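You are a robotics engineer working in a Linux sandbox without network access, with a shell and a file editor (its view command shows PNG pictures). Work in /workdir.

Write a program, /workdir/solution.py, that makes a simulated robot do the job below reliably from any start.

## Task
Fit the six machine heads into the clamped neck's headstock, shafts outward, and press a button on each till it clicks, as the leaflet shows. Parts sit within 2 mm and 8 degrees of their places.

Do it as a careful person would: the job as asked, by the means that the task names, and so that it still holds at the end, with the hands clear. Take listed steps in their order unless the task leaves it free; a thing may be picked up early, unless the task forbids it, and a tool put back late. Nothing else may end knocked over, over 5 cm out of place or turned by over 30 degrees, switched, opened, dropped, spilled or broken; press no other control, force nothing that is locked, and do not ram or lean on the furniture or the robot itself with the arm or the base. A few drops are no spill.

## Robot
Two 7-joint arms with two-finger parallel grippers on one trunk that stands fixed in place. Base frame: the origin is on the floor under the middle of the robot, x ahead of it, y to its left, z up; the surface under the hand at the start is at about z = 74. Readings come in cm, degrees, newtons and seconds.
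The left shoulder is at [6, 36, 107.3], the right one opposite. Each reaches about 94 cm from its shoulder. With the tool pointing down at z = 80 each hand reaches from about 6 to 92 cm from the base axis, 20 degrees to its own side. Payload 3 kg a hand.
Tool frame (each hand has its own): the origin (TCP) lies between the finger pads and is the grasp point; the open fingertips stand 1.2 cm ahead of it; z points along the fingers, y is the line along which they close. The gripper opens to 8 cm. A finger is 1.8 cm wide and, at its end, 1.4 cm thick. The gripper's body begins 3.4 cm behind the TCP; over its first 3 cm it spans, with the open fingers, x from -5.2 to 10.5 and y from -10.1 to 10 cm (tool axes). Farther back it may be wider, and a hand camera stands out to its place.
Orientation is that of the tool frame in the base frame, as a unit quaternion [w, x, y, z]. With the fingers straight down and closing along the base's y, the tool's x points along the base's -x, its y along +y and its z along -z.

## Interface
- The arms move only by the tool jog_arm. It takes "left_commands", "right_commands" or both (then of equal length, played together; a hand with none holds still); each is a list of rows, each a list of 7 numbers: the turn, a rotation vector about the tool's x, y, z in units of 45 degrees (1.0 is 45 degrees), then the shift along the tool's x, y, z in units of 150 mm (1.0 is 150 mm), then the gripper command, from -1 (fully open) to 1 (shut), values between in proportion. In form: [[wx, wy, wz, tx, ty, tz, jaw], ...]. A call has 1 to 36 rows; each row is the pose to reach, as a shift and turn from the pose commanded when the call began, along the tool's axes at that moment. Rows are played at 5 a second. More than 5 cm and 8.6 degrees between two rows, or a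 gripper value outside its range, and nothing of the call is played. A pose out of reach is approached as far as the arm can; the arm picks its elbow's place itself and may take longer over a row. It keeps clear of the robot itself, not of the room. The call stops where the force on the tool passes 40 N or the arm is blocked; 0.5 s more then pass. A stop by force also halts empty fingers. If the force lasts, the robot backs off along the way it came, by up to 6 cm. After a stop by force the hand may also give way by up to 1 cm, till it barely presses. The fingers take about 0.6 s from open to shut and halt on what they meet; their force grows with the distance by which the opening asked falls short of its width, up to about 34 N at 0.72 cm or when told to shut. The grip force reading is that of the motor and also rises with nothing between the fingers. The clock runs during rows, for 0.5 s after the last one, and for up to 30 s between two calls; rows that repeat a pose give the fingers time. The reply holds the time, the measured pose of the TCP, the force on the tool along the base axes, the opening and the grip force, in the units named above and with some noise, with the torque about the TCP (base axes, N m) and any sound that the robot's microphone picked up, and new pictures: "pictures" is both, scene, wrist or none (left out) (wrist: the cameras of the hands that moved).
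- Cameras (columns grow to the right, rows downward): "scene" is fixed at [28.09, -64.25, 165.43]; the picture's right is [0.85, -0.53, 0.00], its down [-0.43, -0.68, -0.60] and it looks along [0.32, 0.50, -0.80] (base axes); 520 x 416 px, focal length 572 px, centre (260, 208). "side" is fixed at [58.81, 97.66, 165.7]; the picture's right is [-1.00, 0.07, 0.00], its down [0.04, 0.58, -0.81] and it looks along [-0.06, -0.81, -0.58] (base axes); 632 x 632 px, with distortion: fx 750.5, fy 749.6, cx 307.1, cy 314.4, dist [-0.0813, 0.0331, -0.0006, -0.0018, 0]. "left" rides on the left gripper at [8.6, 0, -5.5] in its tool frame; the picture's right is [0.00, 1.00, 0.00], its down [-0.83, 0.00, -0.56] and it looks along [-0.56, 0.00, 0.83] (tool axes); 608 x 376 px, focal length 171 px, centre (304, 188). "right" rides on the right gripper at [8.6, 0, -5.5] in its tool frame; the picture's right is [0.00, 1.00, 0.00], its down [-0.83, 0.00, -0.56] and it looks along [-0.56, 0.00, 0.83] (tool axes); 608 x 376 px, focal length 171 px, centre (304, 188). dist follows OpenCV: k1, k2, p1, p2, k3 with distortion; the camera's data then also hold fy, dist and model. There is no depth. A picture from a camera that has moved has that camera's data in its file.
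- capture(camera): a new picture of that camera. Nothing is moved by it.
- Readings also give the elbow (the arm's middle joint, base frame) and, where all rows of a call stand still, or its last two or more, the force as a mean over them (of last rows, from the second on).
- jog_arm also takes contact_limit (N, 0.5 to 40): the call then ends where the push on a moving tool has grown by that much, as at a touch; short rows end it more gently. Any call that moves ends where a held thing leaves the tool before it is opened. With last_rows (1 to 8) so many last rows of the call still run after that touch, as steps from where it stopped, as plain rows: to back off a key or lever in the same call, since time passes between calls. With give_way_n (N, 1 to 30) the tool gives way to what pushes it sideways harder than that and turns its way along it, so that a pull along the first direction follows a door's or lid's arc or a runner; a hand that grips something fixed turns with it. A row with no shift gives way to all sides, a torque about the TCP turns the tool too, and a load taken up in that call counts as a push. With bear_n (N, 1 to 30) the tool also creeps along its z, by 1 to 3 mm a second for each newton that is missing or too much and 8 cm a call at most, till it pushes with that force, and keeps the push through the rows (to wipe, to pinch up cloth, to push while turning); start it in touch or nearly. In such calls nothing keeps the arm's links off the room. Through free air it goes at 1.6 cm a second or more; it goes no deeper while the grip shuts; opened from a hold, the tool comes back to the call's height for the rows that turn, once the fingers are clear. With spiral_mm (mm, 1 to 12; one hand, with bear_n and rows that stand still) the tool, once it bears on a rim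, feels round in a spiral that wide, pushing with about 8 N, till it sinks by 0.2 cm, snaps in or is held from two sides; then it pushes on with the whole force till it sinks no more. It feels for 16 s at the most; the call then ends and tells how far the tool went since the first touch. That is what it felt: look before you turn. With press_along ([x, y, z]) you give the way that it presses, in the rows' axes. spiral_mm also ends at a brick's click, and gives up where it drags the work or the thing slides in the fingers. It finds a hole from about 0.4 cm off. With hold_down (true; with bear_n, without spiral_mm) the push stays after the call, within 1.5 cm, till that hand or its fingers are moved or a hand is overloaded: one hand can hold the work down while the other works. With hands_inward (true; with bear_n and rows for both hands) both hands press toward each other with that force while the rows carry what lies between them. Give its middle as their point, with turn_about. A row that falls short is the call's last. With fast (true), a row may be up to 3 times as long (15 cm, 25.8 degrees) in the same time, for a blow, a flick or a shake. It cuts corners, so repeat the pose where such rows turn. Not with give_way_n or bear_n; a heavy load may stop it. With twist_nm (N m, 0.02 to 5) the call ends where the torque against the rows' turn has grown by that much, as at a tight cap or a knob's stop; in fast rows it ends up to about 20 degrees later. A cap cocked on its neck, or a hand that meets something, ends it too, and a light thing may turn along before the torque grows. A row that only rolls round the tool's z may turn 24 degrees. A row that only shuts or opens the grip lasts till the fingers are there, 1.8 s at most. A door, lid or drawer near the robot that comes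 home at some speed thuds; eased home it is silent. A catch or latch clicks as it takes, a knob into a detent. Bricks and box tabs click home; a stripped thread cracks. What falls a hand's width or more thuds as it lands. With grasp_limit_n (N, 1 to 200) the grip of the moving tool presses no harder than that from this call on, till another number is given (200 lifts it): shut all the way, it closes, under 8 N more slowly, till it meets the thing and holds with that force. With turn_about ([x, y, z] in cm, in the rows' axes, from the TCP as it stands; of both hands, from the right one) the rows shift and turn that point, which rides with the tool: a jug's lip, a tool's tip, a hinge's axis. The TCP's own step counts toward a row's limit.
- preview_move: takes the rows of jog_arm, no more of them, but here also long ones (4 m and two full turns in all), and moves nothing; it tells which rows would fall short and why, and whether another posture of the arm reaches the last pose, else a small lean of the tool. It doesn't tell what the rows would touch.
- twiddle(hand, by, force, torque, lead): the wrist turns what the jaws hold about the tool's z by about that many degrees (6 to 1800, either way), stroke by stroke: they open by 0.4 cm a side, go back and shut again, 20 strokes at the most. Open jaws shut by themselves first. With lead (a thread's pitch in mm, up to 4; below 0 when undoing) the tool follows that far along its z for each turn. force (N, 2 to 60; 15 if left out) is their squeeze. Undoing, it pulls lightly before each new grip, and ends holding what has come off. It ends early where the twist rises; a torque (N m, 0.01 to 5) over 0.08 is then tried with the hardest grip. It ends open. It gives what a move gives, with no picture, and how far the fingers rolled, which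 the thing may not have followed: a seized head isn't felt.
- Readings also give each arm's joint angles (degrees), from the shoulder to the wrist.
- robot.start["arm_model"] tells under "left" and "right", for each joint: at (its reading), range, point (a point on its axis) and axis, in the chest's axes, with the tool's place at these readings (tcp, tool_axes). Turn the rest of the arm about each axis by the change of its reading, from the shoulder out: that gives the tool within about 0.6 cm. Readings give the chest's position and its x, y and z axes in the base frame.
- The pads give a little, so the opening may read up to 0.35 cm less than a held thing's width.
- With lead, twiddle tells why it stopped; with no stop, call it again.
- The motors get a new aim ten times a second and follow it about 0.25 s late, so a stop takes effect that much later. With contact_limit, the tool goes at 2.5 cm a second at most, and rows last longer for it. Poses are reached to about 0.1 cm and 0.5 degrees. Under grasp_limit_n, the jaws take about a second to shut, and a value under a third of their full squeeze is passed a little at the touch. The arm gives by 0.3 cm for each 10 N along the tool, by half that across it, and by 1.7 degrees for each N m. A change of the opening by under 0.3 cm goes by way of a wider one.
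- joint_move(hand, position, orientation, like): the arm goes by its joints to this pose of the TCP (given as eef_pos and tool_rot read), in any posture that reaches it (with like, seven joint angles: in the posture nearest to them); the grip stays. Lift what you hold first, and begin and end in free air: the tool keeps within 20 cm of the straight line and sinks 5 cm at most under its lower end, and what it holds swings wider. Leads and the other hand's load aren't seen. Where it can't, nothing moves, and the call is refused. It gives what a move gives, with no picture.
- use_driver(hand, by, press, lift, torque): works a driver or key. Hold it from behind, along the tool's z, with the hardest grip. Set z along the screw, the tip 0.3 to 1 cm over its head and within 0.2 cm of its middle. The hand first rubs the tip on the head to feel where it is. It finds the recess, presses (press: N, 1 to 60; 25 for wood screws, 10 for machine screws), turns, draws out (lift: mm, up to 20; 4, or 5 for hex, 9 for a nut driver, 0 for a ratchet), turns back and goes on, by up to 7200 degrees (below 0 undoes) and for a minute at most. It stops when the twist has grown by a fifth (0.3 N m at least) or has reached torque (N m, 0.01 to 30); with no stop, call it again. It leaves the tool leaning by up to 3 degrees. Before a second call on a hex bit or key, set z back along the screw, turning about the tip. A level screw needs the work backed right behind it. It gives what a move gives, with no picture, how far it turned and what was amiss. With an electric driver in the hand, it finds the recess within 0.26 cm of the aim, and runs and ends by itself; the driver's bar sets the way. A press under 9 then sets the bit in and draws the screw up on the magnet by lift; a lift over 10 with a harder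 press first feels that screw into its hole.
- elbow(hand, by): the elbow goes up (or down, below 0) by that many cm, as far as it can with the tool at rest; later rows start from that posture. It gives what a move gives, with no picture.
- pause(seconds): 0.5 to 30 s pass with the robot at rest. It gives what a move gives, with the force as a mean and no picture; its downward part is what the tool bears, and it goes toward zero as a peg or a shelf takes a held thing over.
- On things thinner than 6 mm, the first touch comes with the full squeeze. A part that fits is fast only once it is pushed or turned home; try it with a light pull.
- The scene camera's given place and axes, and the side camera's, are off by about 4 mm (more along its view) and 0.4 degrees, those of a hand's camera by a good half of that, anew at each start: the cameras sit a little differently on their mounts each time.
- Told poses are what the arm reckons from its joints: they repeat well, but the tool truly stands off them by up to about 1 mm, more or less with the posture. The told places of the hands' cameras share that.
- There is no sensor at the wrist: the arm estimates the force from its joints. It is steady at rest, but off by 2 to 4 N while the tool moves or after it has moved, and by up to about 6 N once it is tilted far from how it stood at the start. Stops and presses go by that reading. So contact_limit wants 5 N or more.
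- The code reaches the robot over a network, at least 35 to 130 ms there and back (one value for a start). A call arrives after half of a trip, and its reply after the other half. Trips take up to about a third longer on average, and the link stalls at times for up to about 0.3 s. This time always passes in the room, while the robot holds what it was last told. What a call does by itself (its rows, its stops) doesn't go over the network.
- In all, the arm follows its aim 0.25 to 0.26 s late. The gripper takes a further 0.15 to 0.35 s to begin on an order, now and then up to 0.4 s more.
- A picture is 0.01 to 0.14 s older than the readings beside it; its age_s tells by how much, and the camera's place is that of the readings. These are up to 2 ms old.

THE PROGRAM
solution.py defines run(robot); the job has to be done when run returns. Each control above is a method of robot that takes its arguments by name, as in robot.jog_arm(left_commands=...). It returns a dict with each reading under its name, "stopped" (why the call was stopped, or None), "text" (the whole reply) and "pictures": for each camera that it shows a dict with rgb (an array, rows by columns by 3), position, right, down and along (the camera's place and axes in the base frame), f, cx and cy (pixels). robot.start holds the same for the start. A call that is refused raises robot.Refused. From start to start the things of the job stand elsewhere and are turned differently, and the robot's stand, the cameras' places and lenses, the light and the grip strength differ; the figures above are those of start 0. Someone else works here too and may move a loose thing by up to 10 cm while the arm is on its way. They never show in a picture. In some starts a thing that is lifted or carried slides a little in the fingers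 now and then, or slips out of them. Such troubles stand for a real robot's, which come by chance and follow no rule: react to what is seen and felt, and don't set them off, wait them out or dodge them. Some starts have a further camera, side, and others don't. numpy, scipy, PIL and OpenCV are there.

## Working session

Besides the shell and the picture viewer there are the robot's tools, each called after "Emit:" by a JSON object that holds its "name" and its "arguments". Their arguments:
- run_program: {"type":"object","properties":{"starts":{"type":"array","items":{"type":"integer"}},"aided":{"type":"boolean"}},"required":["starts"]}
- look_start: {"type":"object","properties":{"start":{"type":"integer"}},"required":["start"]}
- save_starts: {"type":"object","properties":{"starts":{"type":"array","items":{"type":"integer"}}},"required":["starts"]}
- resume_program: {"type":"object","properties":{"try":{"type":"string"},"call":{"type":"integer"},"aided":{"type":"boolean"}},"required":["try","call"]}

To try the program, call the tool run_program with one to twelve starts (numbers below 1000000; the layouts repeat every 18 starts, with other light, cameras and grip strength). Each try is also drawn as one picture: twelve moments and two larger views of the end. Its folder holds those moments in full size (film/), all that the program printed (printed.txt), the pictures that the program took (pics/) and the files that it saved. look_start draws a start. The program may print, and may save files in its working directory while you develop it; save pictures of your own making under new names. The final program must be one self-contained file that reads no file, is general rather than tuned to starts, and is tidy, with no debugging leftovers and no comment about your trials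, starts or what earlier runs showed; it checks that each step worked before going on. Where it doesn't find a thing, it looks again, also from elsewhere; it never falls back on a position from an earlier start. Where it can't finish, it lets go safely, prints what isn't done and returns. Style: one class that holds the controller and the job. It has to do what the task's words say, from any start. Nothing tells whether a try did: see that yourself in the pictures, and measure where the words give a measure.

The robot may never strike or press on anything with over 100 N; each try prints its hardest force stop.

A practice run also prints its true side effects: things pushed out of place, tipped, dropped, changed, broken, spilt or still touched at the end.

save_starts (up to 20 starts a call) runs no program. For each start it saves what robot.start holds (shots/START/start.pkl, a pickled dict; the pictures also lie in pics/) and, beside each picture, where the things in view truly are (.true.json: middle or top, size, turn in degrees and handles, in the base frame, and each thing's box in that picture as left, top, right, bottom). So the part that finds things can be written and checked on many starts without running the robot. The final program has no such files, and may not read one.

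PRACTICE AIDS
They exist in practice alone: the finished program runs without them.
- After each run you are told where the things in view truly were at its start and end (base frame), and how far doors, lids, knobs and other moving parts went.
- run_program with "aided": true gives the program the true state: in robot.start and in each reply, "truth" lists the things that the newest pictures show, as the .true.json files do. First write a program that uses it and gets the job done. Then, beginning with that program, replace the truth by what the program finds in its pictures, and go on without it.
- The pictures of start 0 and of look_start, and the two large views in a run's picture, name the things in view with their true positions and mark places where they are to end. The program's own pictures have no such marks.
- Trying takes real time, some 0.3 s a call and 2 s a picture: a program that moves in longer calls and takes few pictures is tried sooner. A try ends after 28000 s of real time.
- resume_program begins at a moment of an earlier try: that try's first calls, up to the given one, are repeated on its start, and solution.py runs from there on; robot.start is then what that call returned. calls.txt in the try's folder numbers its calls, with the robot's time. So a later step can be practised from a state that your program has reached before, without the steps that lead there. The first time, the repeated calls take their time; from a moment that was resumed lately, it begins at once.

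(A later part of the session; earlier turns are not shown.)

```bash
cd /workdir && ls && wc -l src/job.py dev/hooks.py && sed -n 1,420p src/job.py
```

```text
dev
pics
runs
shots
solution.py
src
start0
view
  778 src/job.py
   81 dev/hooks.py
  859 total
"""Fits six machine heads into a headstock and presses a button on each.

The left arm does the work, guided by its hand camera. Lengths are in cm and
angles in degrees. A "frame" is a rotation matrix with z up; its x runs along
a head's shaft, from a button's collar to its back, or, for the hand, away from
the camera.
"""
from itertools import permutations, product
from types import SimpleNamespace

import cv2
import numpy as np
from numpy.linalg import norm
from scipy.optimize import least_squares
from scipy.spatial import ConvexHull
from scipy.spatial.transform import Rotation
from scipy.stats import qmc

X, Y, Z = np.eye(3)
DOWN = np.diag([-1.0, 1.0, -1.0])  # tool axes of an upright frame
SAMPLES = np.vstack([np.zeros(6), 2 * qmc.Halton(6, scramble=False).random(2500) - 1])


def upright(yaw, pitch=0.0, roll=0.0):
    return Rotation.from_euler("ZYX", [yaw, pitch, roll], degrees=True).as_matrix()


def angles(frame):
    """Yaw, pitch and roll, with the yaw in the range that the left wrist can turn through."""
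    yaw, pitch, roll = Rotation.from_matrix(frame).as_euler("ZYX", degrees=True)
    return np.array([(yaw + 250) % 360 - 250, pitch, roll])


def solid(points):
    points = np.array(points, float)
    return SimpleNamespace(points=points, planes=np.unique(ConvexHull(points).equations.round(5), axis=0))


def rod(axis, stations, height=0.0):
    """A round solid; stations are pairs of a place along the axis and a radius."""
    turn = np.linspace(0, 2 * np.pi, 24, endpoint=False)
    ring = np.outer(np.cos(turn), np.roll(axis, 1)) + np.outer(np.sin(turn), np.roll(axis, 2))
    return solid(np.vstack([height * Z + at * axis + radius * ring for at, radius in stations]))


def slab(corners, low, high):
    return solid([(x, side * y, z) for x, y in corners for side in (1, -1) for z in (low, high)])


# Heights are counted from the headstock's top face.
TABLE, DRILLED_BLOCK, GROOVED_BLOCK, CRUISE = -6.2, -3.0, -4.4, 8.0
HOLES = np.array([(side * 2.3, row * 4.0, 0.0) for side in (1, -1) for row in (-1, 0, 1)])

# A head's origin is where its post leaves the housing.
SHAFT_HEIGHT, SHAFT_STOP, SHAFT_END, POST_LENGTH = 0.7, 2.33, 3.33, 2.6
HEAD_TOP = [rod(Z, [(1.08, 0.97), (1.27, 0.65), (1.35, 0.2)]),
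            slab([(-1.55, 0.355), (-0.6, 0.355)], 0.0, 0.29),
            rod(X, [(-1.12, 0.445), (-0.6, 0.445)], SHAFT_HEIGHT),
            rod(X, [(0.6, 0.445), (1.86, 0.445)], SHAFT_HEIGHT),
            rod(X, [(1.5, 0.33), (SHAFT_STOP, 0.33)], SHAFT_HEIGHT),
            rod(X, [(2.0, 0.19), (SHAFT_END, 0.19)], SHAFT_HEIGHT)]
HEAD = HEAD_TOP + [rod(Z, [(0.0, 0.95), (1.05, 0.95)]),
                   rod(Z, [(0.0, 0.48), (-1.03, 0.48), (-1.28, 0.3)]),
                   rod(Z, [(-1.0, 0.3), (-POST_LENGTH, 0.3)])]

# A button's origin is the mouth of its bore; in an upright frame it stands on its edge.
BUTTON_LENGTH, BUTTON_MIDDLE, BUTTON_RADIUS = 2.2, 1.38, 1.07
BUTTON = [solid([(x, y, side * z) for y in (-0.4, 0.4) for side in (1, -1) for x, z in
                 [(0.58, 0.4), (0.81, BUTTON_RADIUS), (1.87, BUTTON_RADIUS), (2.1, 0.97), (BUTTON_LENGTH, 0.82)]]),
          rod(X, [(0.0, 0.4), (0.7, 0.4)]),
          rod(X, [(-0.03, 0.2), (-0.02, 0.2)])]

# The hand, in its upright frame: one finger from its pad outward, and the underside of the body.
FINGER_TIP, FINGER_SIDE, FINGER_THICK = 1.25, 0.9, 1.4
FINGER = [solid([(x, y, z) for z, *ys in part for y in ys for x in (-FINGER_SIDE, FINGER_SIDE)])
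          for part in ([(-FINGER_TIP, 0, 1.45), (0.9, 0, 1.9)], [(0, 0.9, 1.7), (3.4, 1.3, 4.6)])]
UNDERSIDE = np.array([(x, y, 3.4) for x in (-3.2, 0, 3.2) for y in np.linspace(-10, 10, 11)]
                     + [(x, y, 3.4) for x in (-10.5, -8, -5.5, 5.2) for y in (-2.5, 2.5)])

HEADS = SimpleNamespace(name="head", solids=HEAD_TOP, base=DRILLED_BLOCK, floor=DRILLED_BLOCK, glint=1.0,
                        middle=0.4, rows=6.8, across=True, yaw=0.0, opening=3.4, widths=(1.4, 2.2), sure=0.5)
BUTTONS = SimpleNamespace(name="button", solids=BUTTON, base=GROOVED_BLOCK + 0.5, floor=GROOVED_BLOCK, glint=0.5,
                          middle=1.2, rows=5.2, across=False, yaw=-90.0, opening=2.2, widths=(0.5, 1.0), sure=0.55)


class Setback(Exception):
    """A step did not work; it can be tried again."""


class MachineHeadJob:
    def __init__(self, robot):
        self.robot = robot
        self.take(robot.start)
        self.shoulder = np.array(robot.start["chest position"]) + (6.0, 36.0, 0.0)
        self.opening = 8.0
        self.mount = np.zeros(6)
        self.centre, self.neck = None, None
        self.held = None
        self.stock = {"head": [], "button": []}
        self.emptied = []
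        self.seats = []

    # ------------------------------------------------------------------ moving

    def take(self, reply):
        self.reply = reply
        self.place, self.frame = self.pose_of("left")
        return reply

    def pose_of(self, hand):
        w, x, y, z = self.reply[hand + "_tool_rot"]
        return np.array(self.reply[hand + "_eef_pos"], float), Rotation.from_quat([x, y, z, w]).as_matrix() @ DOWN

    def jog(self, rows, hand="left", **limits):
        jaw = 1 - self.opening / 4 if hand == "left" else -1.0
        self.take(self.robot.jog_arm(**{hand + "_commands": [[*map(float, row), jaw] for row in rows]}, **limits))
        if self.held and self.reply["left_opening"] < 0.3 or "left the tool" in (self.reply["stopped"] or ""):
            self.held = None
            raise Setback("the part slipped out of the fingers")
        if self.reply["stopped"] and "contact_limit" not in limits:
            raise Setback(f"the arm was stopped: {self.reply['stopped']}")

    def move(self, *stops, hand="left", **limits):
        """Passes through stops of (place, frame, cm per row); returns how far it ends from the last."""
        place, frame = self.pose_of(hand)
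        turn, track = angles(frame), []
        for goal, goal_frame, step in stops:
            aim = angles(goal_frame)
            count = int(max(norm(goal - place) / step, norm(aim - turn) / 7.5)) + 1
            track += [(place + (goal - place) * k, upright(*(turn + (aim - turn) * k)))
                      for k in np.arange(1, count + 1) / count]
            place, turn = goal, aim
        track.append(track[-1])
        while track:
            here, frame = self.pose_of(hand)
            tool, rows = frame @ DOWN, []
            while track and len(rows) < 36:
                rotation = Rotation.from_matrix(tool.T @ track[0][1] @ DOWN).as_rotvec(degrees=True)
                if norm(rotation) > 160:
                    break
                rows.append([*rotation / 45, *tool.T @ (track.pop(0)[0] - here) / 15])
            self.jog(rows, hand, **limits)
            if self.reply["stopped"] or track and norm(self.pose_of(hand)[0] - here - tool @ rows[-1][3:] * 15) > 0.8:
                break
        return norm(place - self.pose_of(hand)[0])

    def settle(self, place, frame, within=0.04):
        for _ in range(3):
            if self.move((place, frame, 1.0)) < within:
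                break

    def shift(self, by, step=1.0):
        self.move((self.place + by, self.frame, step))

    def set_fingers(self, opening):
        """Opens to that width; 0 shuts with the full grip."""
        self.opening = opening
        if opening:
            self.held = None
        self.jog([np.zeros(6)] * 2)
        return self.reply["left_opening"]

    def travel(self, place, frame):
        """Goes over everything at cruising height, and turns only on the robot's side of the neck,
        where the hand is clear of the leaflet."""
        stops = []
        if norm((place - self.place)[:2]) > 6 or abs(angles(frame) - angles(self.frame))[0] > 20:
            cruise = self.centre[2] + CRUISE
            ends = [np.r_[p[:2], max(p[2], cruise)] for p in (self.place, place)]
            lane = [p - self.neck[:, 0] * max((p - self.centre) @ self.neck[:, 0] + 2, 0) for p in ends]
            stops = [(ends[0], self.frame, 3.0), (lane[0], self.frame, 4.0), (lane[1], frame, 4.0), (ends[1], frame, 4.0)]
        if self.move(*stops, (place, frame, 2.5)) > 0.5 and self.move((place, frame, 2.5)) > 1.0:
            raise Setback("a pose is out of reach")

    def margin(self, place, frame):
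        """Zero if the arm reaches this pose with ease and the hand's body is clear; below zero if not."""
        wrist = place + 20.7 * frame[:, 2] - self.shoulder
        radial = wrist - frame[:, 2] * (wrist @ frame[:, 2])
        slack = 71.9 - norm(wrist - 8.8 * radial / norm(radial))
        x, y, z = ((place + UNDERSIDE @ frame.T - self.centre) @ self.neck).T
        deck = np.where((abs(x) < 4.5) & (y < 8.5), 0.0, DRILLED_BLOCK + 0.3)
        deck = np.where((abs(x) < 7.3) & (abs(y) < 5.7), np.where(abs(x) < 3.8, 1.35, 1.15), deck)
        return min(slack - 1.5, 3 * ((z - deck).min() - 0.3), 0.0)

    def lean(self, pose, pitches, rolls=(0,), then=lambda pitch: 0.0):
        """Of the poses pose(pitch, roll), the least leaning one that the hand can take, and its margin."""
        options = []
        for pitch in pitches:
            later = then(pitch)
            for roll in rolls:
                place, frame = pose(pitch, roll)
                margin = self.margin(place, frame) + later
                options.append((30 * margin - abs(pitch) - 1.5 * abs(roll), place, frame, margin))
        return max(options, key=lambda option: option[0])[1:]

    @staticmethod
    def finger_drop(frame, opening):
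        """How far the lowest corner of the fingertips lies under the TCP."""
        return abs(frame[2]) @ (FINGER_SIDE, opening / 2 + FINGER_THICK, FINGER_TIP)

    # ------------------------------------------------------------------ seeing

    def look(self):
        picture = self.robot.capture(camera="left")["pictures"]["left"]
        axes = Rotation.from_matrix(np.stack([picture[k] for k in ("right", "down", "along")], 1)).as_matrix()
        view = SimpleNamespace(rgb=picture["rgb"].astype(np.float32), f=picture["f"],
                               centre=np.array([picture["cx"], picture["cy"]]) - 0.5,
                               told=(np.array(picture["position"], float), axes),
                               place=self.place, frame=self.frame, opening=self.reply["left_opening"])
        # Edge maps hold the doubled angle of the colour gradient, so either side may be the brighter.
        soft = cv2.GaussianBlur(16 * np.sqrt(view.rgb), (0, 0), 0.6)
        gx, gy = (cv2.Sobel(soft, -1, *order, scale=1 / 8) for order in ((1, 0), (0, 1)))
        xx, yy, xy = (gx * gx).mean(2), (gy * gy).mean(2), (gx * gy).mean(2)
        energy = (xx + yy + 16)[..., None]
        view.edges = np.dstack([xx - yy, 2 * xy]) / energy
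        view.sharp = view.edges * (energy / 100) ** 0.25
        view.wide = cv2.GaussianBlur(view.sharp, (0, 0), 1.2)
        return self.mounted(view, self.mount)

    @staticmethod
    def mounted(view, mount):
        """Corrects the camera's told pose by the shift and turn of its mount."""
        eye, axes = view.told
        view.eye, view.axes = eye + axes @ mount[:3], axes @ Rotation.from_rotvec(mount[3:]).as_matrix()
        return view

    @staticmethod
    def project(view, points):
        local = (points - view.eye) @ view.axes
        return view.centre + view.f * local[..., :2] / np.maximum(local[..., 2:], 0.1)

    @staticmethod
    def sample(image, pixels, order=cv2.INTER_LINEAR):
        pixels = pixels.astype(np.float32)
        return cv2.remap(image, pixels[..., 0], pixels[..., 1], order)

    @staticmethod
    def hidden(body, points, eye, margin):
        """Which points lie in the convex body or behind it."""
        outside = points @ body.planes[:, :3].T + body.planes[:, 3] - margin
        rate = (eye - points) @ body.planes[:, :3].T
        crossing = -outside / np.where(abs(rate) < 1e-9, 1e-9, rate)
        return np.where(rate < 0, crossing, 0).max(1).clip(0) < np.where(rate >= 0, crossing, 1).min(1)

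    def in_sight(self, view, points):
        """Which points lie in the picture, hidden neither by the fingers nor by the hand's body."""
        pixels = self.project(view, points)
        seen = (pixels > 1).all(1) & (pixels < (view.rgb.shape[1] - 2, 0.855 * view.rgb.shape[0])).all(1)
        for side, part in product((1, -1), FINGER):
            ends = [(p - view.place) @ view.frame * (1, side, 1) - view.opening / 2 * Y for p in (points, view.eye)]
            seen &= ~self.hidden(part, *ends, 0.05)
        return seen

    def outline(self, view, solids, origin, frame, floor):
        """The visible outline: points in the part's frame, and the doubled angles of their normals."""
        points, normals = [], []
        for body in solids:
            pixels = self.project(view, origin + body.points @ frame.T).astype(np.float32)
            hull = cv2.convexHull(pixels, returnPoints=False)[:, 0]
            corners, sides = body.points[hull], pixels[np.roll(hull, -1)] - pixels[hull]
            run = np.r_[0, np.cumsum(norm(sides, axis=1))]
            at = np.arange(0.75, run[-1], 1.5)
            k = np.searchsorted(run, at) - 1
            rim = corners[k] + ((at - run[k]) / np.diff(run)[k])[:, None] * (np.roll(corners, -1, 0) - corners)[k]
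            seen = np.ones(len(rim), bool)
            for other in solids:
                if other is not body:
                    seen &= ~self.hidden(other, rim, (view.eye - origin) @ frame, 0.01)
            doubled = 2 * np.arctan2(sides[k, 0], -sides[k, 1])
            points.append(rim[seen])
            normals.append(np.stack([np.cos(doubled), np.sin(doubled)], 1)[seen])
        points, normals = np.vstack(points), np.vstack(normals)
        world = origin + points @ frame.T
        seen = (world[:, 2] > floor) & self.in_sight(view, world)
        return points[seen], normals[seen]

    def fit(self, views, solids, origin, frame, spread, pivot=(0, 0, 0), floor=0.0, pull=0.0, tries=1500):
        """The pose near the given one whose outline best follows the edges in the pictures.

        spread bounds the shift along and the turn about the part's axes through pivot; pull weighs against each.
        """
        def poses(changes):
            frames = frame @ Rotation.from_rotvec(changes[:, 3:], degrees=True).as_matrix()
            return origin + (changes[:, :3] + pivot) @ frame.T - frames @ np.array(pivot, float), frames

        def scores(edges, changes):
            origins, frames = poses(changes)
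            total = np.zeros(len(changes))
            for view in views:
                points, normals = self.outline(view, solids, origins[0], frames[0], floor)
                if len(points) >= 8:
                    pixels = self.project(view, origins[:, None] + points @ frames.transpose(0, 2, 1))
                    total += (self.sample(getattr(view, edges), pixels) * normals).sum(2).mean(1)
            return total / len(views)

        spread, best = np.array(spread, float), np.zeros(6)
        for stage, width in enumerate([1, 0.35, 0.18, 0.09, 0.045, 0.02]):
            changes = np.clip(best + width * spread * SAMPLES[:200 if stage else tries], -spread, spread)
            merit = scores("wide" if stage < 2 else "sharp", changes)
            merit = merit - (pull * (changes / np.maximum(spread, 1e-9)) ** 2).sum(1)
            best = changes[merit.argmax()]
        origins, frames = poses(best[None])
        return SimpleNamespace(origin=origins[0], frame=frames[0], change=best, merit=merit.max(),
                               score=scores("edges", best[None])[0])

    def fit_turned(self, views, solids, origin, frame, yaws, spread, pivot=(0, 0, 0), **options):
        """The best of fits begun at several turns about the part's z."""
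        frames = [frame @ upright(yaw) for yaw in yaws]
        return max((self.fit(views, solids, origin + (frame - f) @ np.array(pivot, float), f, spread, pivot, **options)
                    for f in frames), key=lambda found: found.merit)

    @staticmethod
    def nearest_in_line(view, seen, expected):
        """A picture gives no depth: the point on the line of sight that is nearest to the expected one."""
        ray = (seen - view.eye) / norm(seen - view.eye)
        return seen + ray * ((expected - seen) @ ray)

    # ------------------------------------------------------------------ the headstock

    def hole_pattern(self, view, height, half=30.0, cell=0.125):
        """Six dark spots on red wood: their score, middle and yaw."""
        steps = np.arange(-half, half, cell)
        grid = np.stack(np.broadcast_arrays(view.place[0] + steps[:, None], view.place[1] + steps, height), -1)
        top = self.sample(view.rgb, self.project(view, grid), cv2.INTER_CUBIC)
        radius = np.hypot(*np.mgrid[-8:9, -8:9]) * cell
        inner, ring = (cv2.filter2D(top, -1, (mask / mask.sum()).astype(np.float32))
                       for mask in (radius < 0.35, (radius > 0.7) & (radius < 0.95)))
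        red = np.clip((ring[..., 0] / (ring[..., 1] + 1) - 1.1) / 0.15, 0, 1)
        dark = np.sqrt(cv2.dilate(np.clip(1 - inner[..., 0] / (ring[..., 0] + 1), 0, 0.5) * red, np.ones((3, 3))))
        found = []
        for yaw in np.arange(-90.0, 90.0, 2.0):
            shifts = np.round(HOLES @ upright(yaw).T / cell).astype(int)
            total = cv2.GaussianBlur(sum(np.roll(dark, -s[:2], (0, 1)) for s in shifts) / 6, (0, 0), 0.8)
            found.append((total.max(), grid[np.unravel_index(total.argmax(), total.shape)], yaw))
        return max(found, key=lambda f: f[0])

    def hole_rim(self, view, hole, reach):
        """Pixels of a hole's rim, their outward normals, and the directions in which they lie from its middle."""
        if reach is None:
            u, v = self.project(view, hole).astype(int)
            window = cv2.GaussianBlur(view.rgb[..., 0], (0, 0), 3)[v - 9:v + 10, u - 9:u + 10]
            row, column = np.unravel_index(window.argmin(), window.shape)
            return np.array([[u - 9.0 + column, v - 9.0 + row]] * 2), np.eye(2), np.zeros((2, 3))
        turn = np.linspace(0, 2 * np.pi, 40, endpoint=False)
        spokes = np.stack([np.cos(turn), np.sin(turn), 0 * turn], 1)
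        pixels = self.project(view, hole + 0.5 * spokes)
        normals = (np.roll(pixels, -1, 0) - np.roll(pixels, 1, 0)) @ [[0, -1], [1, 0]]
        normals *= (np.sign(((pixels - pixels.mean(0)) * normals).sum(1)) / norm(normals, axis=1))[:, None]
        steps = np.arange(-reach, reach + 0.01, 0.25)
        profile = self.sample(view.rgb[..., 0], pixels[:, None] + normals[:, None] * steps[:, None], cv2.INTER_CUBIC)
        rise = profile[:, 2:] - profile[:, :-2]
        k = np.clip(rise.argmax(1), 1, rise.shape[1] - 2)
        before, peak, after = (rise[np.arange(len(k)), k + shift] for shift in (-1, 0, 1))
        offset = steps[k + 1] + 0.25 * np.clip(0.5 * (before - after) / np.minimum(before - 2 * peak + after, -1e-6), -1, 1)
        clear = peak > 5
        return (pixels + normals * offset[:, None])[clear], normals[clear], spokes[clear]

    def adjust(self, views, centre, yaw):
        """Solves for the headstock's pose and the camera's mount together; also gives the misfit in pixels."""
        def holes(x):
            return x[:3] + HOLES @ upright(x[3]).T

        def misfit(x, rims):
            places = holes(x)
            for view in views:
                self.mounted(view, x[4:10])
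            return np.concatenate([((self.project(view, places[k] + x[10] * spokes) - pixels) * normals).sum(1)
                                   for view, k, pixels, normals, spokes in rims]
                                  + [0.3 * x[4:7], 20 * x[7:10], 0.1 * (x[10:] - 0.5)])

        x = np.r_[centre, yaw, np.zeros(6), 0.5]
        for reach in (None, 4, 3, 2, 2):
            rims = []
            for view in views:
                self.mounted(view, x[4:10])
                clear = [self.in_sight(view, hole + 1.2 * np.array([X, -X, Y, -Y])).all() for hole in holes(x)]
                rims += [(view, k, *self.hole_rim(view, hole, reach)) for k, hole in enumerate(holes(x)) if clear[k]]
            result = least_squares(misfit, x, loss="soft_l1", f_scale=0.3, x_scale="jac", args=(rims,))
            x = result.x
        return x, np.median(abs(result.fun)) if len(result.fun) > 300 else np.inf

    def find_headstock(self):
        for x, y in ((60, 8), (52, -4), (62, -10), (60, 22), (42, 8)):
            self.move((np.array([x, y, 107.0]), upright(0), 4.0))
            score, centre, yaw = self.hole_pattern(self.look(), 74.0 - TABLE)
            if score < 0.3:
                continue
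            self.centre, self.neck, views = centre, upright(yaw), []
            for offset, turn, pitch in (((2, 0, 9), 0, 0), ((0, 0, 5), 0, 15), ((2, 0, 5), 0, -20),
                                        ((0, -3, 6), -90, 0), ((-4, 0, 5), -180, 0)):
                place, frame = centre + self.neck @ offset, upright(yaw + turn, pitch)
                while self.margin(place, frame) < 0 and norm(place - centre) < 15:
                    place = place + (self.shoulder - place) / 80
                self.move((place, frame, 3.5))
                views.append(self.look())
            solution, misfit = self.adjust(views, centre, yaw)
            if misfit < 0.5:
                self.centre, self.neck, self.mount = solution[:3], upright(solution[3]), solution[4:10]
                self.seats = [SimpleNamespace(name=f"{'far' if hole[0] > 0 else 'near'} hole {k % 3 + 1}",
                                              origin=self.centre + self.neck @ hole,
                                              frame=self.neck @ upright(0 if hole[0] > 0 else 180),
                                              head=False, threaded=False, button=False) for k, hole in enumerate(HOLES)]
                return
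            self.shift((107.0 - self.place[2]) * Z, 4.0)
        raise Setback("the headstock was not found")

    # ------------------------------------------------------------------ the loose parts

    def pale_spots(self, view, height):
        """Where small pale things lie, if they are at that height."""
        pale = cv2.GaussianBlur(view.rgb[..., [0, 2]].min(2), (0, 0), 1.0)
        size = int(3.5 * view.f / (view.eye[2] - height)) | 1
        ground = cv2.morphologyEx(pale, cv2.MORPH_OPEN, np.ones((size, size), np.uint8))
        around = cv2.medianBlur(pale.astype(np.uint8), size + 8)
        mask = (pale > 1.45 * around + 10) & (pale > ground + 25)
        _, _, stats, middles = cv2.connectedComponentsWithStats(mask.astype(np.uint8))
        spots = []
        for pixel, area in zip(middles[1:], stats[1:, cv2.CC_STAT_AREA]):
            ray = view.axes @ np.r_[(pixel - view.centre) / view.f, 1]
            depth = (height - view.eye[2]) / ray[2]
```

```bash
cd /workdir && sed -n 420,1000p src/job.py
```

```text
            depth = (height - view.eye[2]) / ray[2]
            if 0 < depth < 70 and 0.4 < area * (depth / view.f) ** 2 < 9:
                spots.append(view.eye + depth * ray)
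        return [spot for spot in spots if self.in_sight(view, spot[None])[0]]

    @staticmethod
    def rack(kind, spots):
        """The most spots that stand in two rows of three like these parts in their block, and the parts' yaw."""
        best, spots = (0.0, [], kind.yaw), [spot * (1, 1, 0) for spot in spots]
        for first, second in permutations(spots, 2):
            if abs(norm(second - first) - 5.2) > 0.7:
                continue
            along = (second - first) / norm(second - first)
            for back, side in product((0, 1), (1, -1)):
                slots = [first + (k - back) * 5.2 * along + row * side * kind.rows * np.cross(Z, along)
                         for k in range(3) for row in range(2)]
                misses = norm(np.array(spots)[:, None] - slots, axis=2).min(1)
                merit = np.sum(np.where(misses < 1.1, 1 - 0.2 * misses, 0))
                if merit > best[0]:
                    yaw = np.degrees(np.arctan2(along[1], along[0])) + 90 * kind.across
                    best = (merit, [s for s, miss in zip(spots, misses) if miss < 1.1],
                            kind.yaw + (yaw - kind.yaw + 90) % 180 - 90)
        return best[1:]

    def sightings(self, x, y):
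        """Looks down from both sides of a place; where small pale things are, with their heights."""
        level, eyes, spots = self.centre[2] + GROOVED_BLOCK, [], []
        for side in (5, -5):
            self.travel(self.centre + self.neck @ (x, y + side, 21), self.neck)
            view = self.look()
            eyes.append(view.eye)
            spots.append(self.pale_spots(view, level))
        base, found = eyes[1] - eyes[0], []
        for first, second in product(*spots):
            parallax = (first - second) @ base / (base @ base)
            if norm(first - second - parallax * base) < 0.6 and abs(parallax) < 0.2:
                found.append((first + parallax * eyes[0]) / (1 + parallax))
        return [spot for spot in found if norm(spot - self.centre) < 45]

    def survey(self, kind):
        """Looks over the table for the block that holds these parts, and lists them."""
        wanted = sum(not getattr(seat, kind.name) for seat in self.seats)
        height, best = self.centre[2] + kind.base, ([], kind.yaw)
        for x, y in ((-6, 22), (-16, 22), (4, 18), (-6, 34), (-18, 6)):
            spots = [s for s in self.sightings(x + 6 * (kind is BUTTONS), y) if abs(s[2] - height - kind.glint) < 1.3]
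            best = max(best, self.rack(kind, spots), key=lambda rack: len(rack[0]))
            if len(best[0]) >= wanted:
                break
        spots, yaw = best
        frame = upright(yaw)
        return [SimpleNamespace(origin=np.r_[s[:2], height] - kind.middle * frame[:, 0], frame=frame)
                for s in sorted(spots, key=lambda s: norm(s + height * Z - self.shoulder))]

    def grasp_pose(self, kind, part, seat, shallow=0.0):
        """The hand's pose for taking a part, with a lean that also suits the seat, and its margin."""
        yaw = angles(part.frame)[0]

        def pose(pitch, roll):
            frame, up = upright(yaw, pitch, roll), upright(yaw, 0, roll)[:, 2]
            if kind is HEADS:
                place = part.origin + 0.7 * Z + 0.75 * frame[:, 2]
            else:
                foot = part.origin + part.frame @ (BUTTON_MIDDLE, 0, -BUTTON_RADIUS)
                place = foot + (1.52 + shallow) * up + 0.6 * frame[:, 2]
            short = self.centre[2] + kind.floor + 0.2 + self.finger_drop(frame, kind.opening) - place[2]
            return place + max(short, 0) * up, frame

        def at_seat(pitch):
            place, frame = pose(pitch, 0)
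            hold = SimpleNamespace(origin=(part.origin - place) @ frame, frame=upright(0, -pitch))
            if kind is HEADS:
                return self.margin(*self.hand_for(hold, seat.origin, seat.frame))
            return self.threading_pose(hold, seat.origin + seat.frame @ (SHAFT_END + 0.5, 0, SHAFT_HEIGHT), seat.frame)[2]

        rolls = (0,) if kind is HEADS else range(-12, 13, 2)
        return self.lean(pose, range(-18, 22, 3), rolls, at_seat)

    @staticmethod
    def hand_for(hold, origin, frame):
        """The hand's pose that brings the part, held like this, to this pose."""
        hand = frame @ hold.frame.T
        return origin - hand @ hold.origin, hand

    def close_look(self, kind, guess, seat):
        """Measures a listed part's pose from beside and above it."""
        for _ in range(3):
            place, frame, _ = self.grasp_pose(kind, guess, seat)
            aside = np.copysign(7, (self.shoulder - place) @ frame[:, 1]) * upright(angles(frame)[0])[:, 1]
            self.opening = kind.opening
            self.travel(place + aside + 6.5 * Z, frame)
            views = [self.look()]
            self.move((place + 4.5 * Z, frame, 2.5))
            views.append(self.look())
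            options = dict(pivot=kind.middle * X, floor=self.centre[2] + kind.floor)
            for yaws in ((0, 180), range(0, 360, 24)):
                part = self.fit_turned(views, kind.solids, guess.origin, guess.frame, yaws, (1.3, 1.3, 0, 0, 0, 12),
                                       tries=2500, **options)
                if part.score > kind.sure:
                    break
            else:
                break
            if (part.frame.T @ guess.frame)[0, 0] > 0.97:
                return self.fit(views[1:], kind.solids, part.origin, part.frame, (0.2, 0.2, 0, 0, 0, 4), **options)
            guess = part
        raise Setback(f"the {kind.name} is no longer where it was")

    def fetch(self, kind, seat):
        """Picks the next part from its block."""
        stock, self.stock[kind.name] = self.stock[kind.name] or self.survey(kind), []
        if not stock:
            raise Setback(f"no {kind.name} is in sight")
        part = self.close_look(kind, stock[0], seat)
        if kind is BUTTONS and self.grasp_pose(kind, part, seat)[2] < -0.5:
            part = self.draw_nearer(part, seat)
        self.grasp(kind, part, seat)
        self.stock[kind.name] = stock[1:]
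        self.emptied.append(part.origin)
        self.shift((3.2 if kind is HEADS else 1.5) * Z, 0.8)

    def draw_nearer(self, button, seat):
        """Slides a button that is hard to reach along its groove, to where one was taken before."""
        for place in self.emptied:
            ahead, aside, _ = (place - button.origin) @ button.frame
            if 2 < abs(ahead) < 6.5 and abs(aside) < 1:
                self.grasp(BUTTONS, button, seat, shallow=0.8)
                self.shift(ahead * button.frame[:, 0] + 0.1 * Z, 0.3)
                self.set_fingers(BUTTONS.opening)
                self.shift(3 * Z)
                button.origin = button.origin + ahead * button.frame[:, 0]
                return self.close_look(BUTTONS, button, seat)
        return button

    def grasp(self, kind, part, seat, shallow=0.0):
        place, frame, _ = self.grasp_pose(kind, part, seat, shallow)
        self.settle(place + 1.9 * Z, frame, 0.12)
        if self.move((place, frame, 0.4), contact_limit=9) > 0.25:
            raise Setback(f"the fingers met something on the way to the {kind.name}")
        if not kind.widths[0] < self.set_fingers(0) < kind.widths[1]:
            self.set_fingers(kind.opening)
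            raise Setback(f"the fingers missed the {kind.name}")
        self.held = SimpleNamespace(origin=(part.origin - self.place) @ self.frame * (1, 0, 1),
                                    frame=upright(0, -angles(self.frame)[1]))

    # ------------------------------------------------------------------ heads

    def head_in_hand(self):
        """Measures how the head lies in the fingers now: it may have turned, tipped or slid down."""
        origin, frame = self.place + self.frame @ self.held.origin, self.frame @ self.held.frame
        head = self.fit_turned([self.look()], HEAD, origin - 0.3 * frame[:, 2], frame, (-24, -12, 0, 12, 24),
                               (0.25, 0, 0.8, 0, 12, 8), SHAFT_HEIGHT * Z, pull=0.05 * np.r_[X, 0, 0, 0])
        if head.score > 0.25:
            self.held = SimpleNamespace(origin=(head.origin - self.place) @ self.frame, frame=self.frame.T @ head.frame)

    def head_in_seat(self, seat):
        """Looks at a seat from above; the head in it, or None."""
        head = self.fit_turned([self.look()], HEAD_TOP, seat.origin, seat.frame, (-30, -15, 0, 15, 30),
                               (0.6, 0.3, 0, 0, 0, 9), tries=800)
        return head if head.score > 0.35 else None

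    def lower_head(self, seat):
        """Brings the held head down into its hole, lets go and rises; False if the post meets the wood."""
        place, frame = self.hand_for(self.held, seat.origin + 0.1 * Z, seat.frame)
        place[2] = max(place[2], seat.origin[2] + 0.15 + self.finger_drop(frame, 2.6))
        self.move((place, frame, 0.25), contact_limit=8)
        if self.place[2] - place[2] > 1.2:
            return False
        self.set_fingers(2.6)
        self.shift(3.0 * Z)
        return True

    def insert_head(self, seat):
        self.travel(*self.hand_for(self.held, seat.origin + (POST_LENGTH + 1.6) * Z, seat.frame))
        for shift in (0, 0.25, -0.25, 0.5, -0.5):
            self.head_in_hand()
            aim = SimpleNamespace(origin=seat.origin + shift * seat.frame[:, 0], frame=seat.frame)
            self.settle(*self.hand_for(self.held, aim.origin + (POST_LENGTH + 0.4) * Z, aim.frame), 0.08)
            if self.lower_head(aim):
                return
            self.shift(1.5 * Z)
        raise Setback("the post does not enter the hole")

    def fit_head(self, seat):
        if not self.held:
            self.fetch(HEADS, seat)
        self.insert_head(seat)
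        self.true_head(seat)

    def true_head(self, seat):
        """Checks that the head is down and points straight out, and turns it till it does."""
        for _ in range(4):
            head = self.head_in_seat(seat)
            if head is None:
                raise Setback("no head is seen in the hole")
            seat.head = True
            yaw = angles(seat.frame.T @ head.frame)[0]
            if abs(yaw) < 1.5 and norm(head.origin - seat.origin) < 0.25:
                return
            place, frame, _ = self.grasp_pose(HEADS, SimpleNamespace(origin=seat.origin, frame=seat.frame), seat)
            frame = upright(np.clip(yaw, -10, 10)) @ frame
            place[2] = max(place[2], seat.origin[2] + 0.25 + self.finger_drop(frame, 2.6))
            self.settle(place + 1.9 * Z, frame, 0.08)
            self.move((place, frame, 0.4), contact_limit=9)
            self.set_fingers(0)
            self.move((place, upright(-yaw) @ frame, 0.4))
            self.set_fingers(2.6)
            self.shift(3.0 * Z)

    # ------------------------------------------------------------------ buttons

    def threading_pose(self, hold, mouth, frame):
        """The hand's pose with the bore's mouth at this point; the hand may roll about the shaft."""
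        return self.lean(lambda _, roll: self.hand_for(hold, mouth, frame @ upright(0, 0, roll)), (0,), range(-20, 21, 2))

    def thread_button(self, seat):
        """Slides the held button most of the way on to the shaft and lets go."""
        along = seat.frame[:, 0]
        tip = seat.origin + seat.frame @ (SHAFT_END, 0, SHAFT_HEIGHT)
        place, frame, _ = self.threading_pose(self.held, tip + 0.6 * along, seat.frame)
        self.travel(place + 2.5 * Z, frame)
        for lift in (0, 0.1, -0.1, 0.2, -0.2):
            self.settle(place, frame, 0.15)
            view = self.look()
            head = self.fit([view], HEAD_TOP, seat.origin, seat.frame, (0.3, 0.2, 0, 0, 0, 7))
            if head.score < 0.42:
                raise Setback("the head is not seen in its place")
            aim = self.nearest_in_line(view, head.origin + head.frame @ (SHAFT_END, 0, SHAFT_HEIGHT), tip)
            expected = self.place + self.frame @ self.held.origin
            button = self.fit([view], BUTTON, expected, self.frame @ self.held.frame, (0.5, 0.15, 0, 0, 6, 0))
            mouth = self.nearest_in_line(view, button.origin, expected)
            touch = self.place + aim - mouth + lift * Z
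            self.settle(touch + 0.25 * along, frame, 0.04)
            self.move((touch - 0.82 * along, frame, 0.1), contact_limit=5)
            if (touch - self.place) @ along > 0.5:
                seat.threaded = True
                if "snap" in self.reply["text"]:
                    self.shift(0.25 * along, 0.1)
                self.set_fingers(2.0)
                self.shift(2.2 * Z)
                return
            self.shift(0.7 * along, 0.3)
        raise Setback("the button does not go on to the shaft")

    def level_button(self, seat):
        """Rolls the loose button flat with the shut fingertips."""
        middle = seat.origin + seat.frame @ (SHAFT_STOP + 0.3 + BUTTON_MIDDLE, 0, SHAFT_HEIGHT)
        yaw = angles(seat.frame)[0]

        def pose(pitch, _):
            frame = upright(yaw, pitch)
            return middle + frame @ (FINGER_SIDE * (pitch < 0), 0, FINGER_TIP), frame

        place, frame, _ = self.lean(lambda pitch, roll: (pose(pitch, roll)[0] + 0.25 * Z, pose(pitch, roll)[1]),
                                    range(0, -22, -3))
        across = -self.neck[:, 1]
        self.opening = 0
        self.settle(place - 2.3 * across + 1.5 * Z, frame, 0.1)
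        self.move(*[(place + side * across + height * Z, frame, step) for side, height, step in
                    ((-2.3, 0.5, 0.4), (-1.4, 0.5, 0.3), (-0.8, 0.35, 0.15), (-0.4, 0.25, 0.15), (0, 0.15, 0.15),
                     (0, -0.05, 0.08), (0, -0.05, 1.0), (0, 0.8, 0.3))])

    def button_on_shaft(self, seat):
        """Looks at a shaft: how far its button is from home and from level, and its yaw. None if there is none."""
        view = self.look()
        head = self.fit([view], HEAD_TOP[:-1], seat.origin, seat.frame, (0.3, 0.2, 0, 0, 0, 8))
        home = head.origin + head.frame @ (SHAFT_STOP, 0, SHAFT_HEIGHT)
        button = max((self.fit([view], BUTTON[:2], home + 0.3 * head.frame[:, 0], head.frame @ upright(0, 0, roll),
                               (0.5, 0.08, 0.08, 16, 4, 4), tries=800) for roll in range(0, 180, 30)),
                     key=lambda found: found.merit)
        if button.score < 0.35:
            return None
        middle = (button.origin + BUTTON_MIDDLE * button.frame[:, 0] - seat.origin) @ seat.frame
        return SimpleNamespace(gap=(button.origin - home) @ head.frame[:, 0], aside=middle[1],
                               roll=angles(button.frame)[2] % 180 - 90)

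    def pressing_pose(self, seat):
        """The hand's pose with its shut fingers against the back of a button that is home."""
        back = seat.origin + seat.frame @ (SHAFT_STOP + BUTTON_LENGTH, 0, SHAFT_HEIGHT + 0.3)
        yaw = angles(seat.frame)[0]

        def pose(pitch, roll):
            frame = upright(yaw, pitch, roll)
            return back + frame @ (FINGER_SIDE, 0, FINGER_TIP - 0.8), frame

        return self.lean(pose, range(0, -22, -3), range(-20, 21, 2))[:2]

    def inspect_button(self, seat):
        """Brings the shut fingers down behind the button, and looks at it from there."""
        place, frame = self.pressing_pose(seat)
        self.opening = 0
        self.travel(place + seat.frame[:, 0] + 2.2 * Z, frame)
        self.move((place + seat.frame[:, 0], frame, 0.6))
        return self.button_on_shaft(seat)

    def push_button(self, seat, depth, sideways=0.0):
        """Presses on the button's back, and may drag it sideways; returns whether it clicked."""
        along, across, _ = seat.frame.T
        place, frame = self.pressing_pose(seat)
        self.settle(place + 0.7 * along, frame, 0.08)
        self.move((place - depth * along, frame, 0.12), (place - depth * along + sideways * across, frame, 0.06))
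        clicked = "snap" in self.reply["text"]
        self.shift(1.0 * along, 0.4)
        return clicked

    def press_button(self, seat):
        for _ in range(3):
            self.level_button(seat)
            button = self.inspect_button(seat)
            if button is None:
                seat.threaded = False
                raise Setback("the button is not on the shaft")
            if abs(button.roll) < 10:
                break
            self.shift(2.5 * Z)
        else:
            raise Setback("the button does not lie level")
        seat.button = any(self.push_button(seat, depth) for depth in (0.15, 0.25, 0.35))
        if not seat.button:
            raise Setback("the button did not click")
        self.centre_button(seat)

    def centre_button(self, seat):
        """A head has play in its hole: swings it by its button till it points straight out."""
        for _ in range(4):
            button = self.button_on_shaft(seat)
            if button is None or abs(button.aside) < 0.08:
                break
            self.push_button(seat, 0.12, -1.2 * button.aside)
        self.shift(2.5 * Z)

    def fit_button(self, seat):
        if not seat.threaded:
            if not self.held:
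                self.fetch(BUTTONS, seat)
            self.thread_button(seat)
        self.press_button(seat)

    # ------------------------------------------------------------------ the job

    def attempt(self, step, seat, tries=3):
        for _ in range(tries):
            try:
                return step(seat)
            except Setback as setback:
                print(f"{seat.name}: {setback}")
                self.shift(4.0 * Z)

    def run(self):
        self.move((np.array([40.0, -50.0, 115.0]), upright(0), 4.0), hand="right")
        self.find_headstock()
        for seat in self.seats:
            self.attempt(self.fit_head, seat)
        for seat in self.seats:
            if seat.head:
                self.attempt(self.fit_button, seat)
        self.travel(self.centre + self.neck @ (-15, 15, 25), self.neck)


def run(robot):
    MachineHeadJob(robot).run()
```

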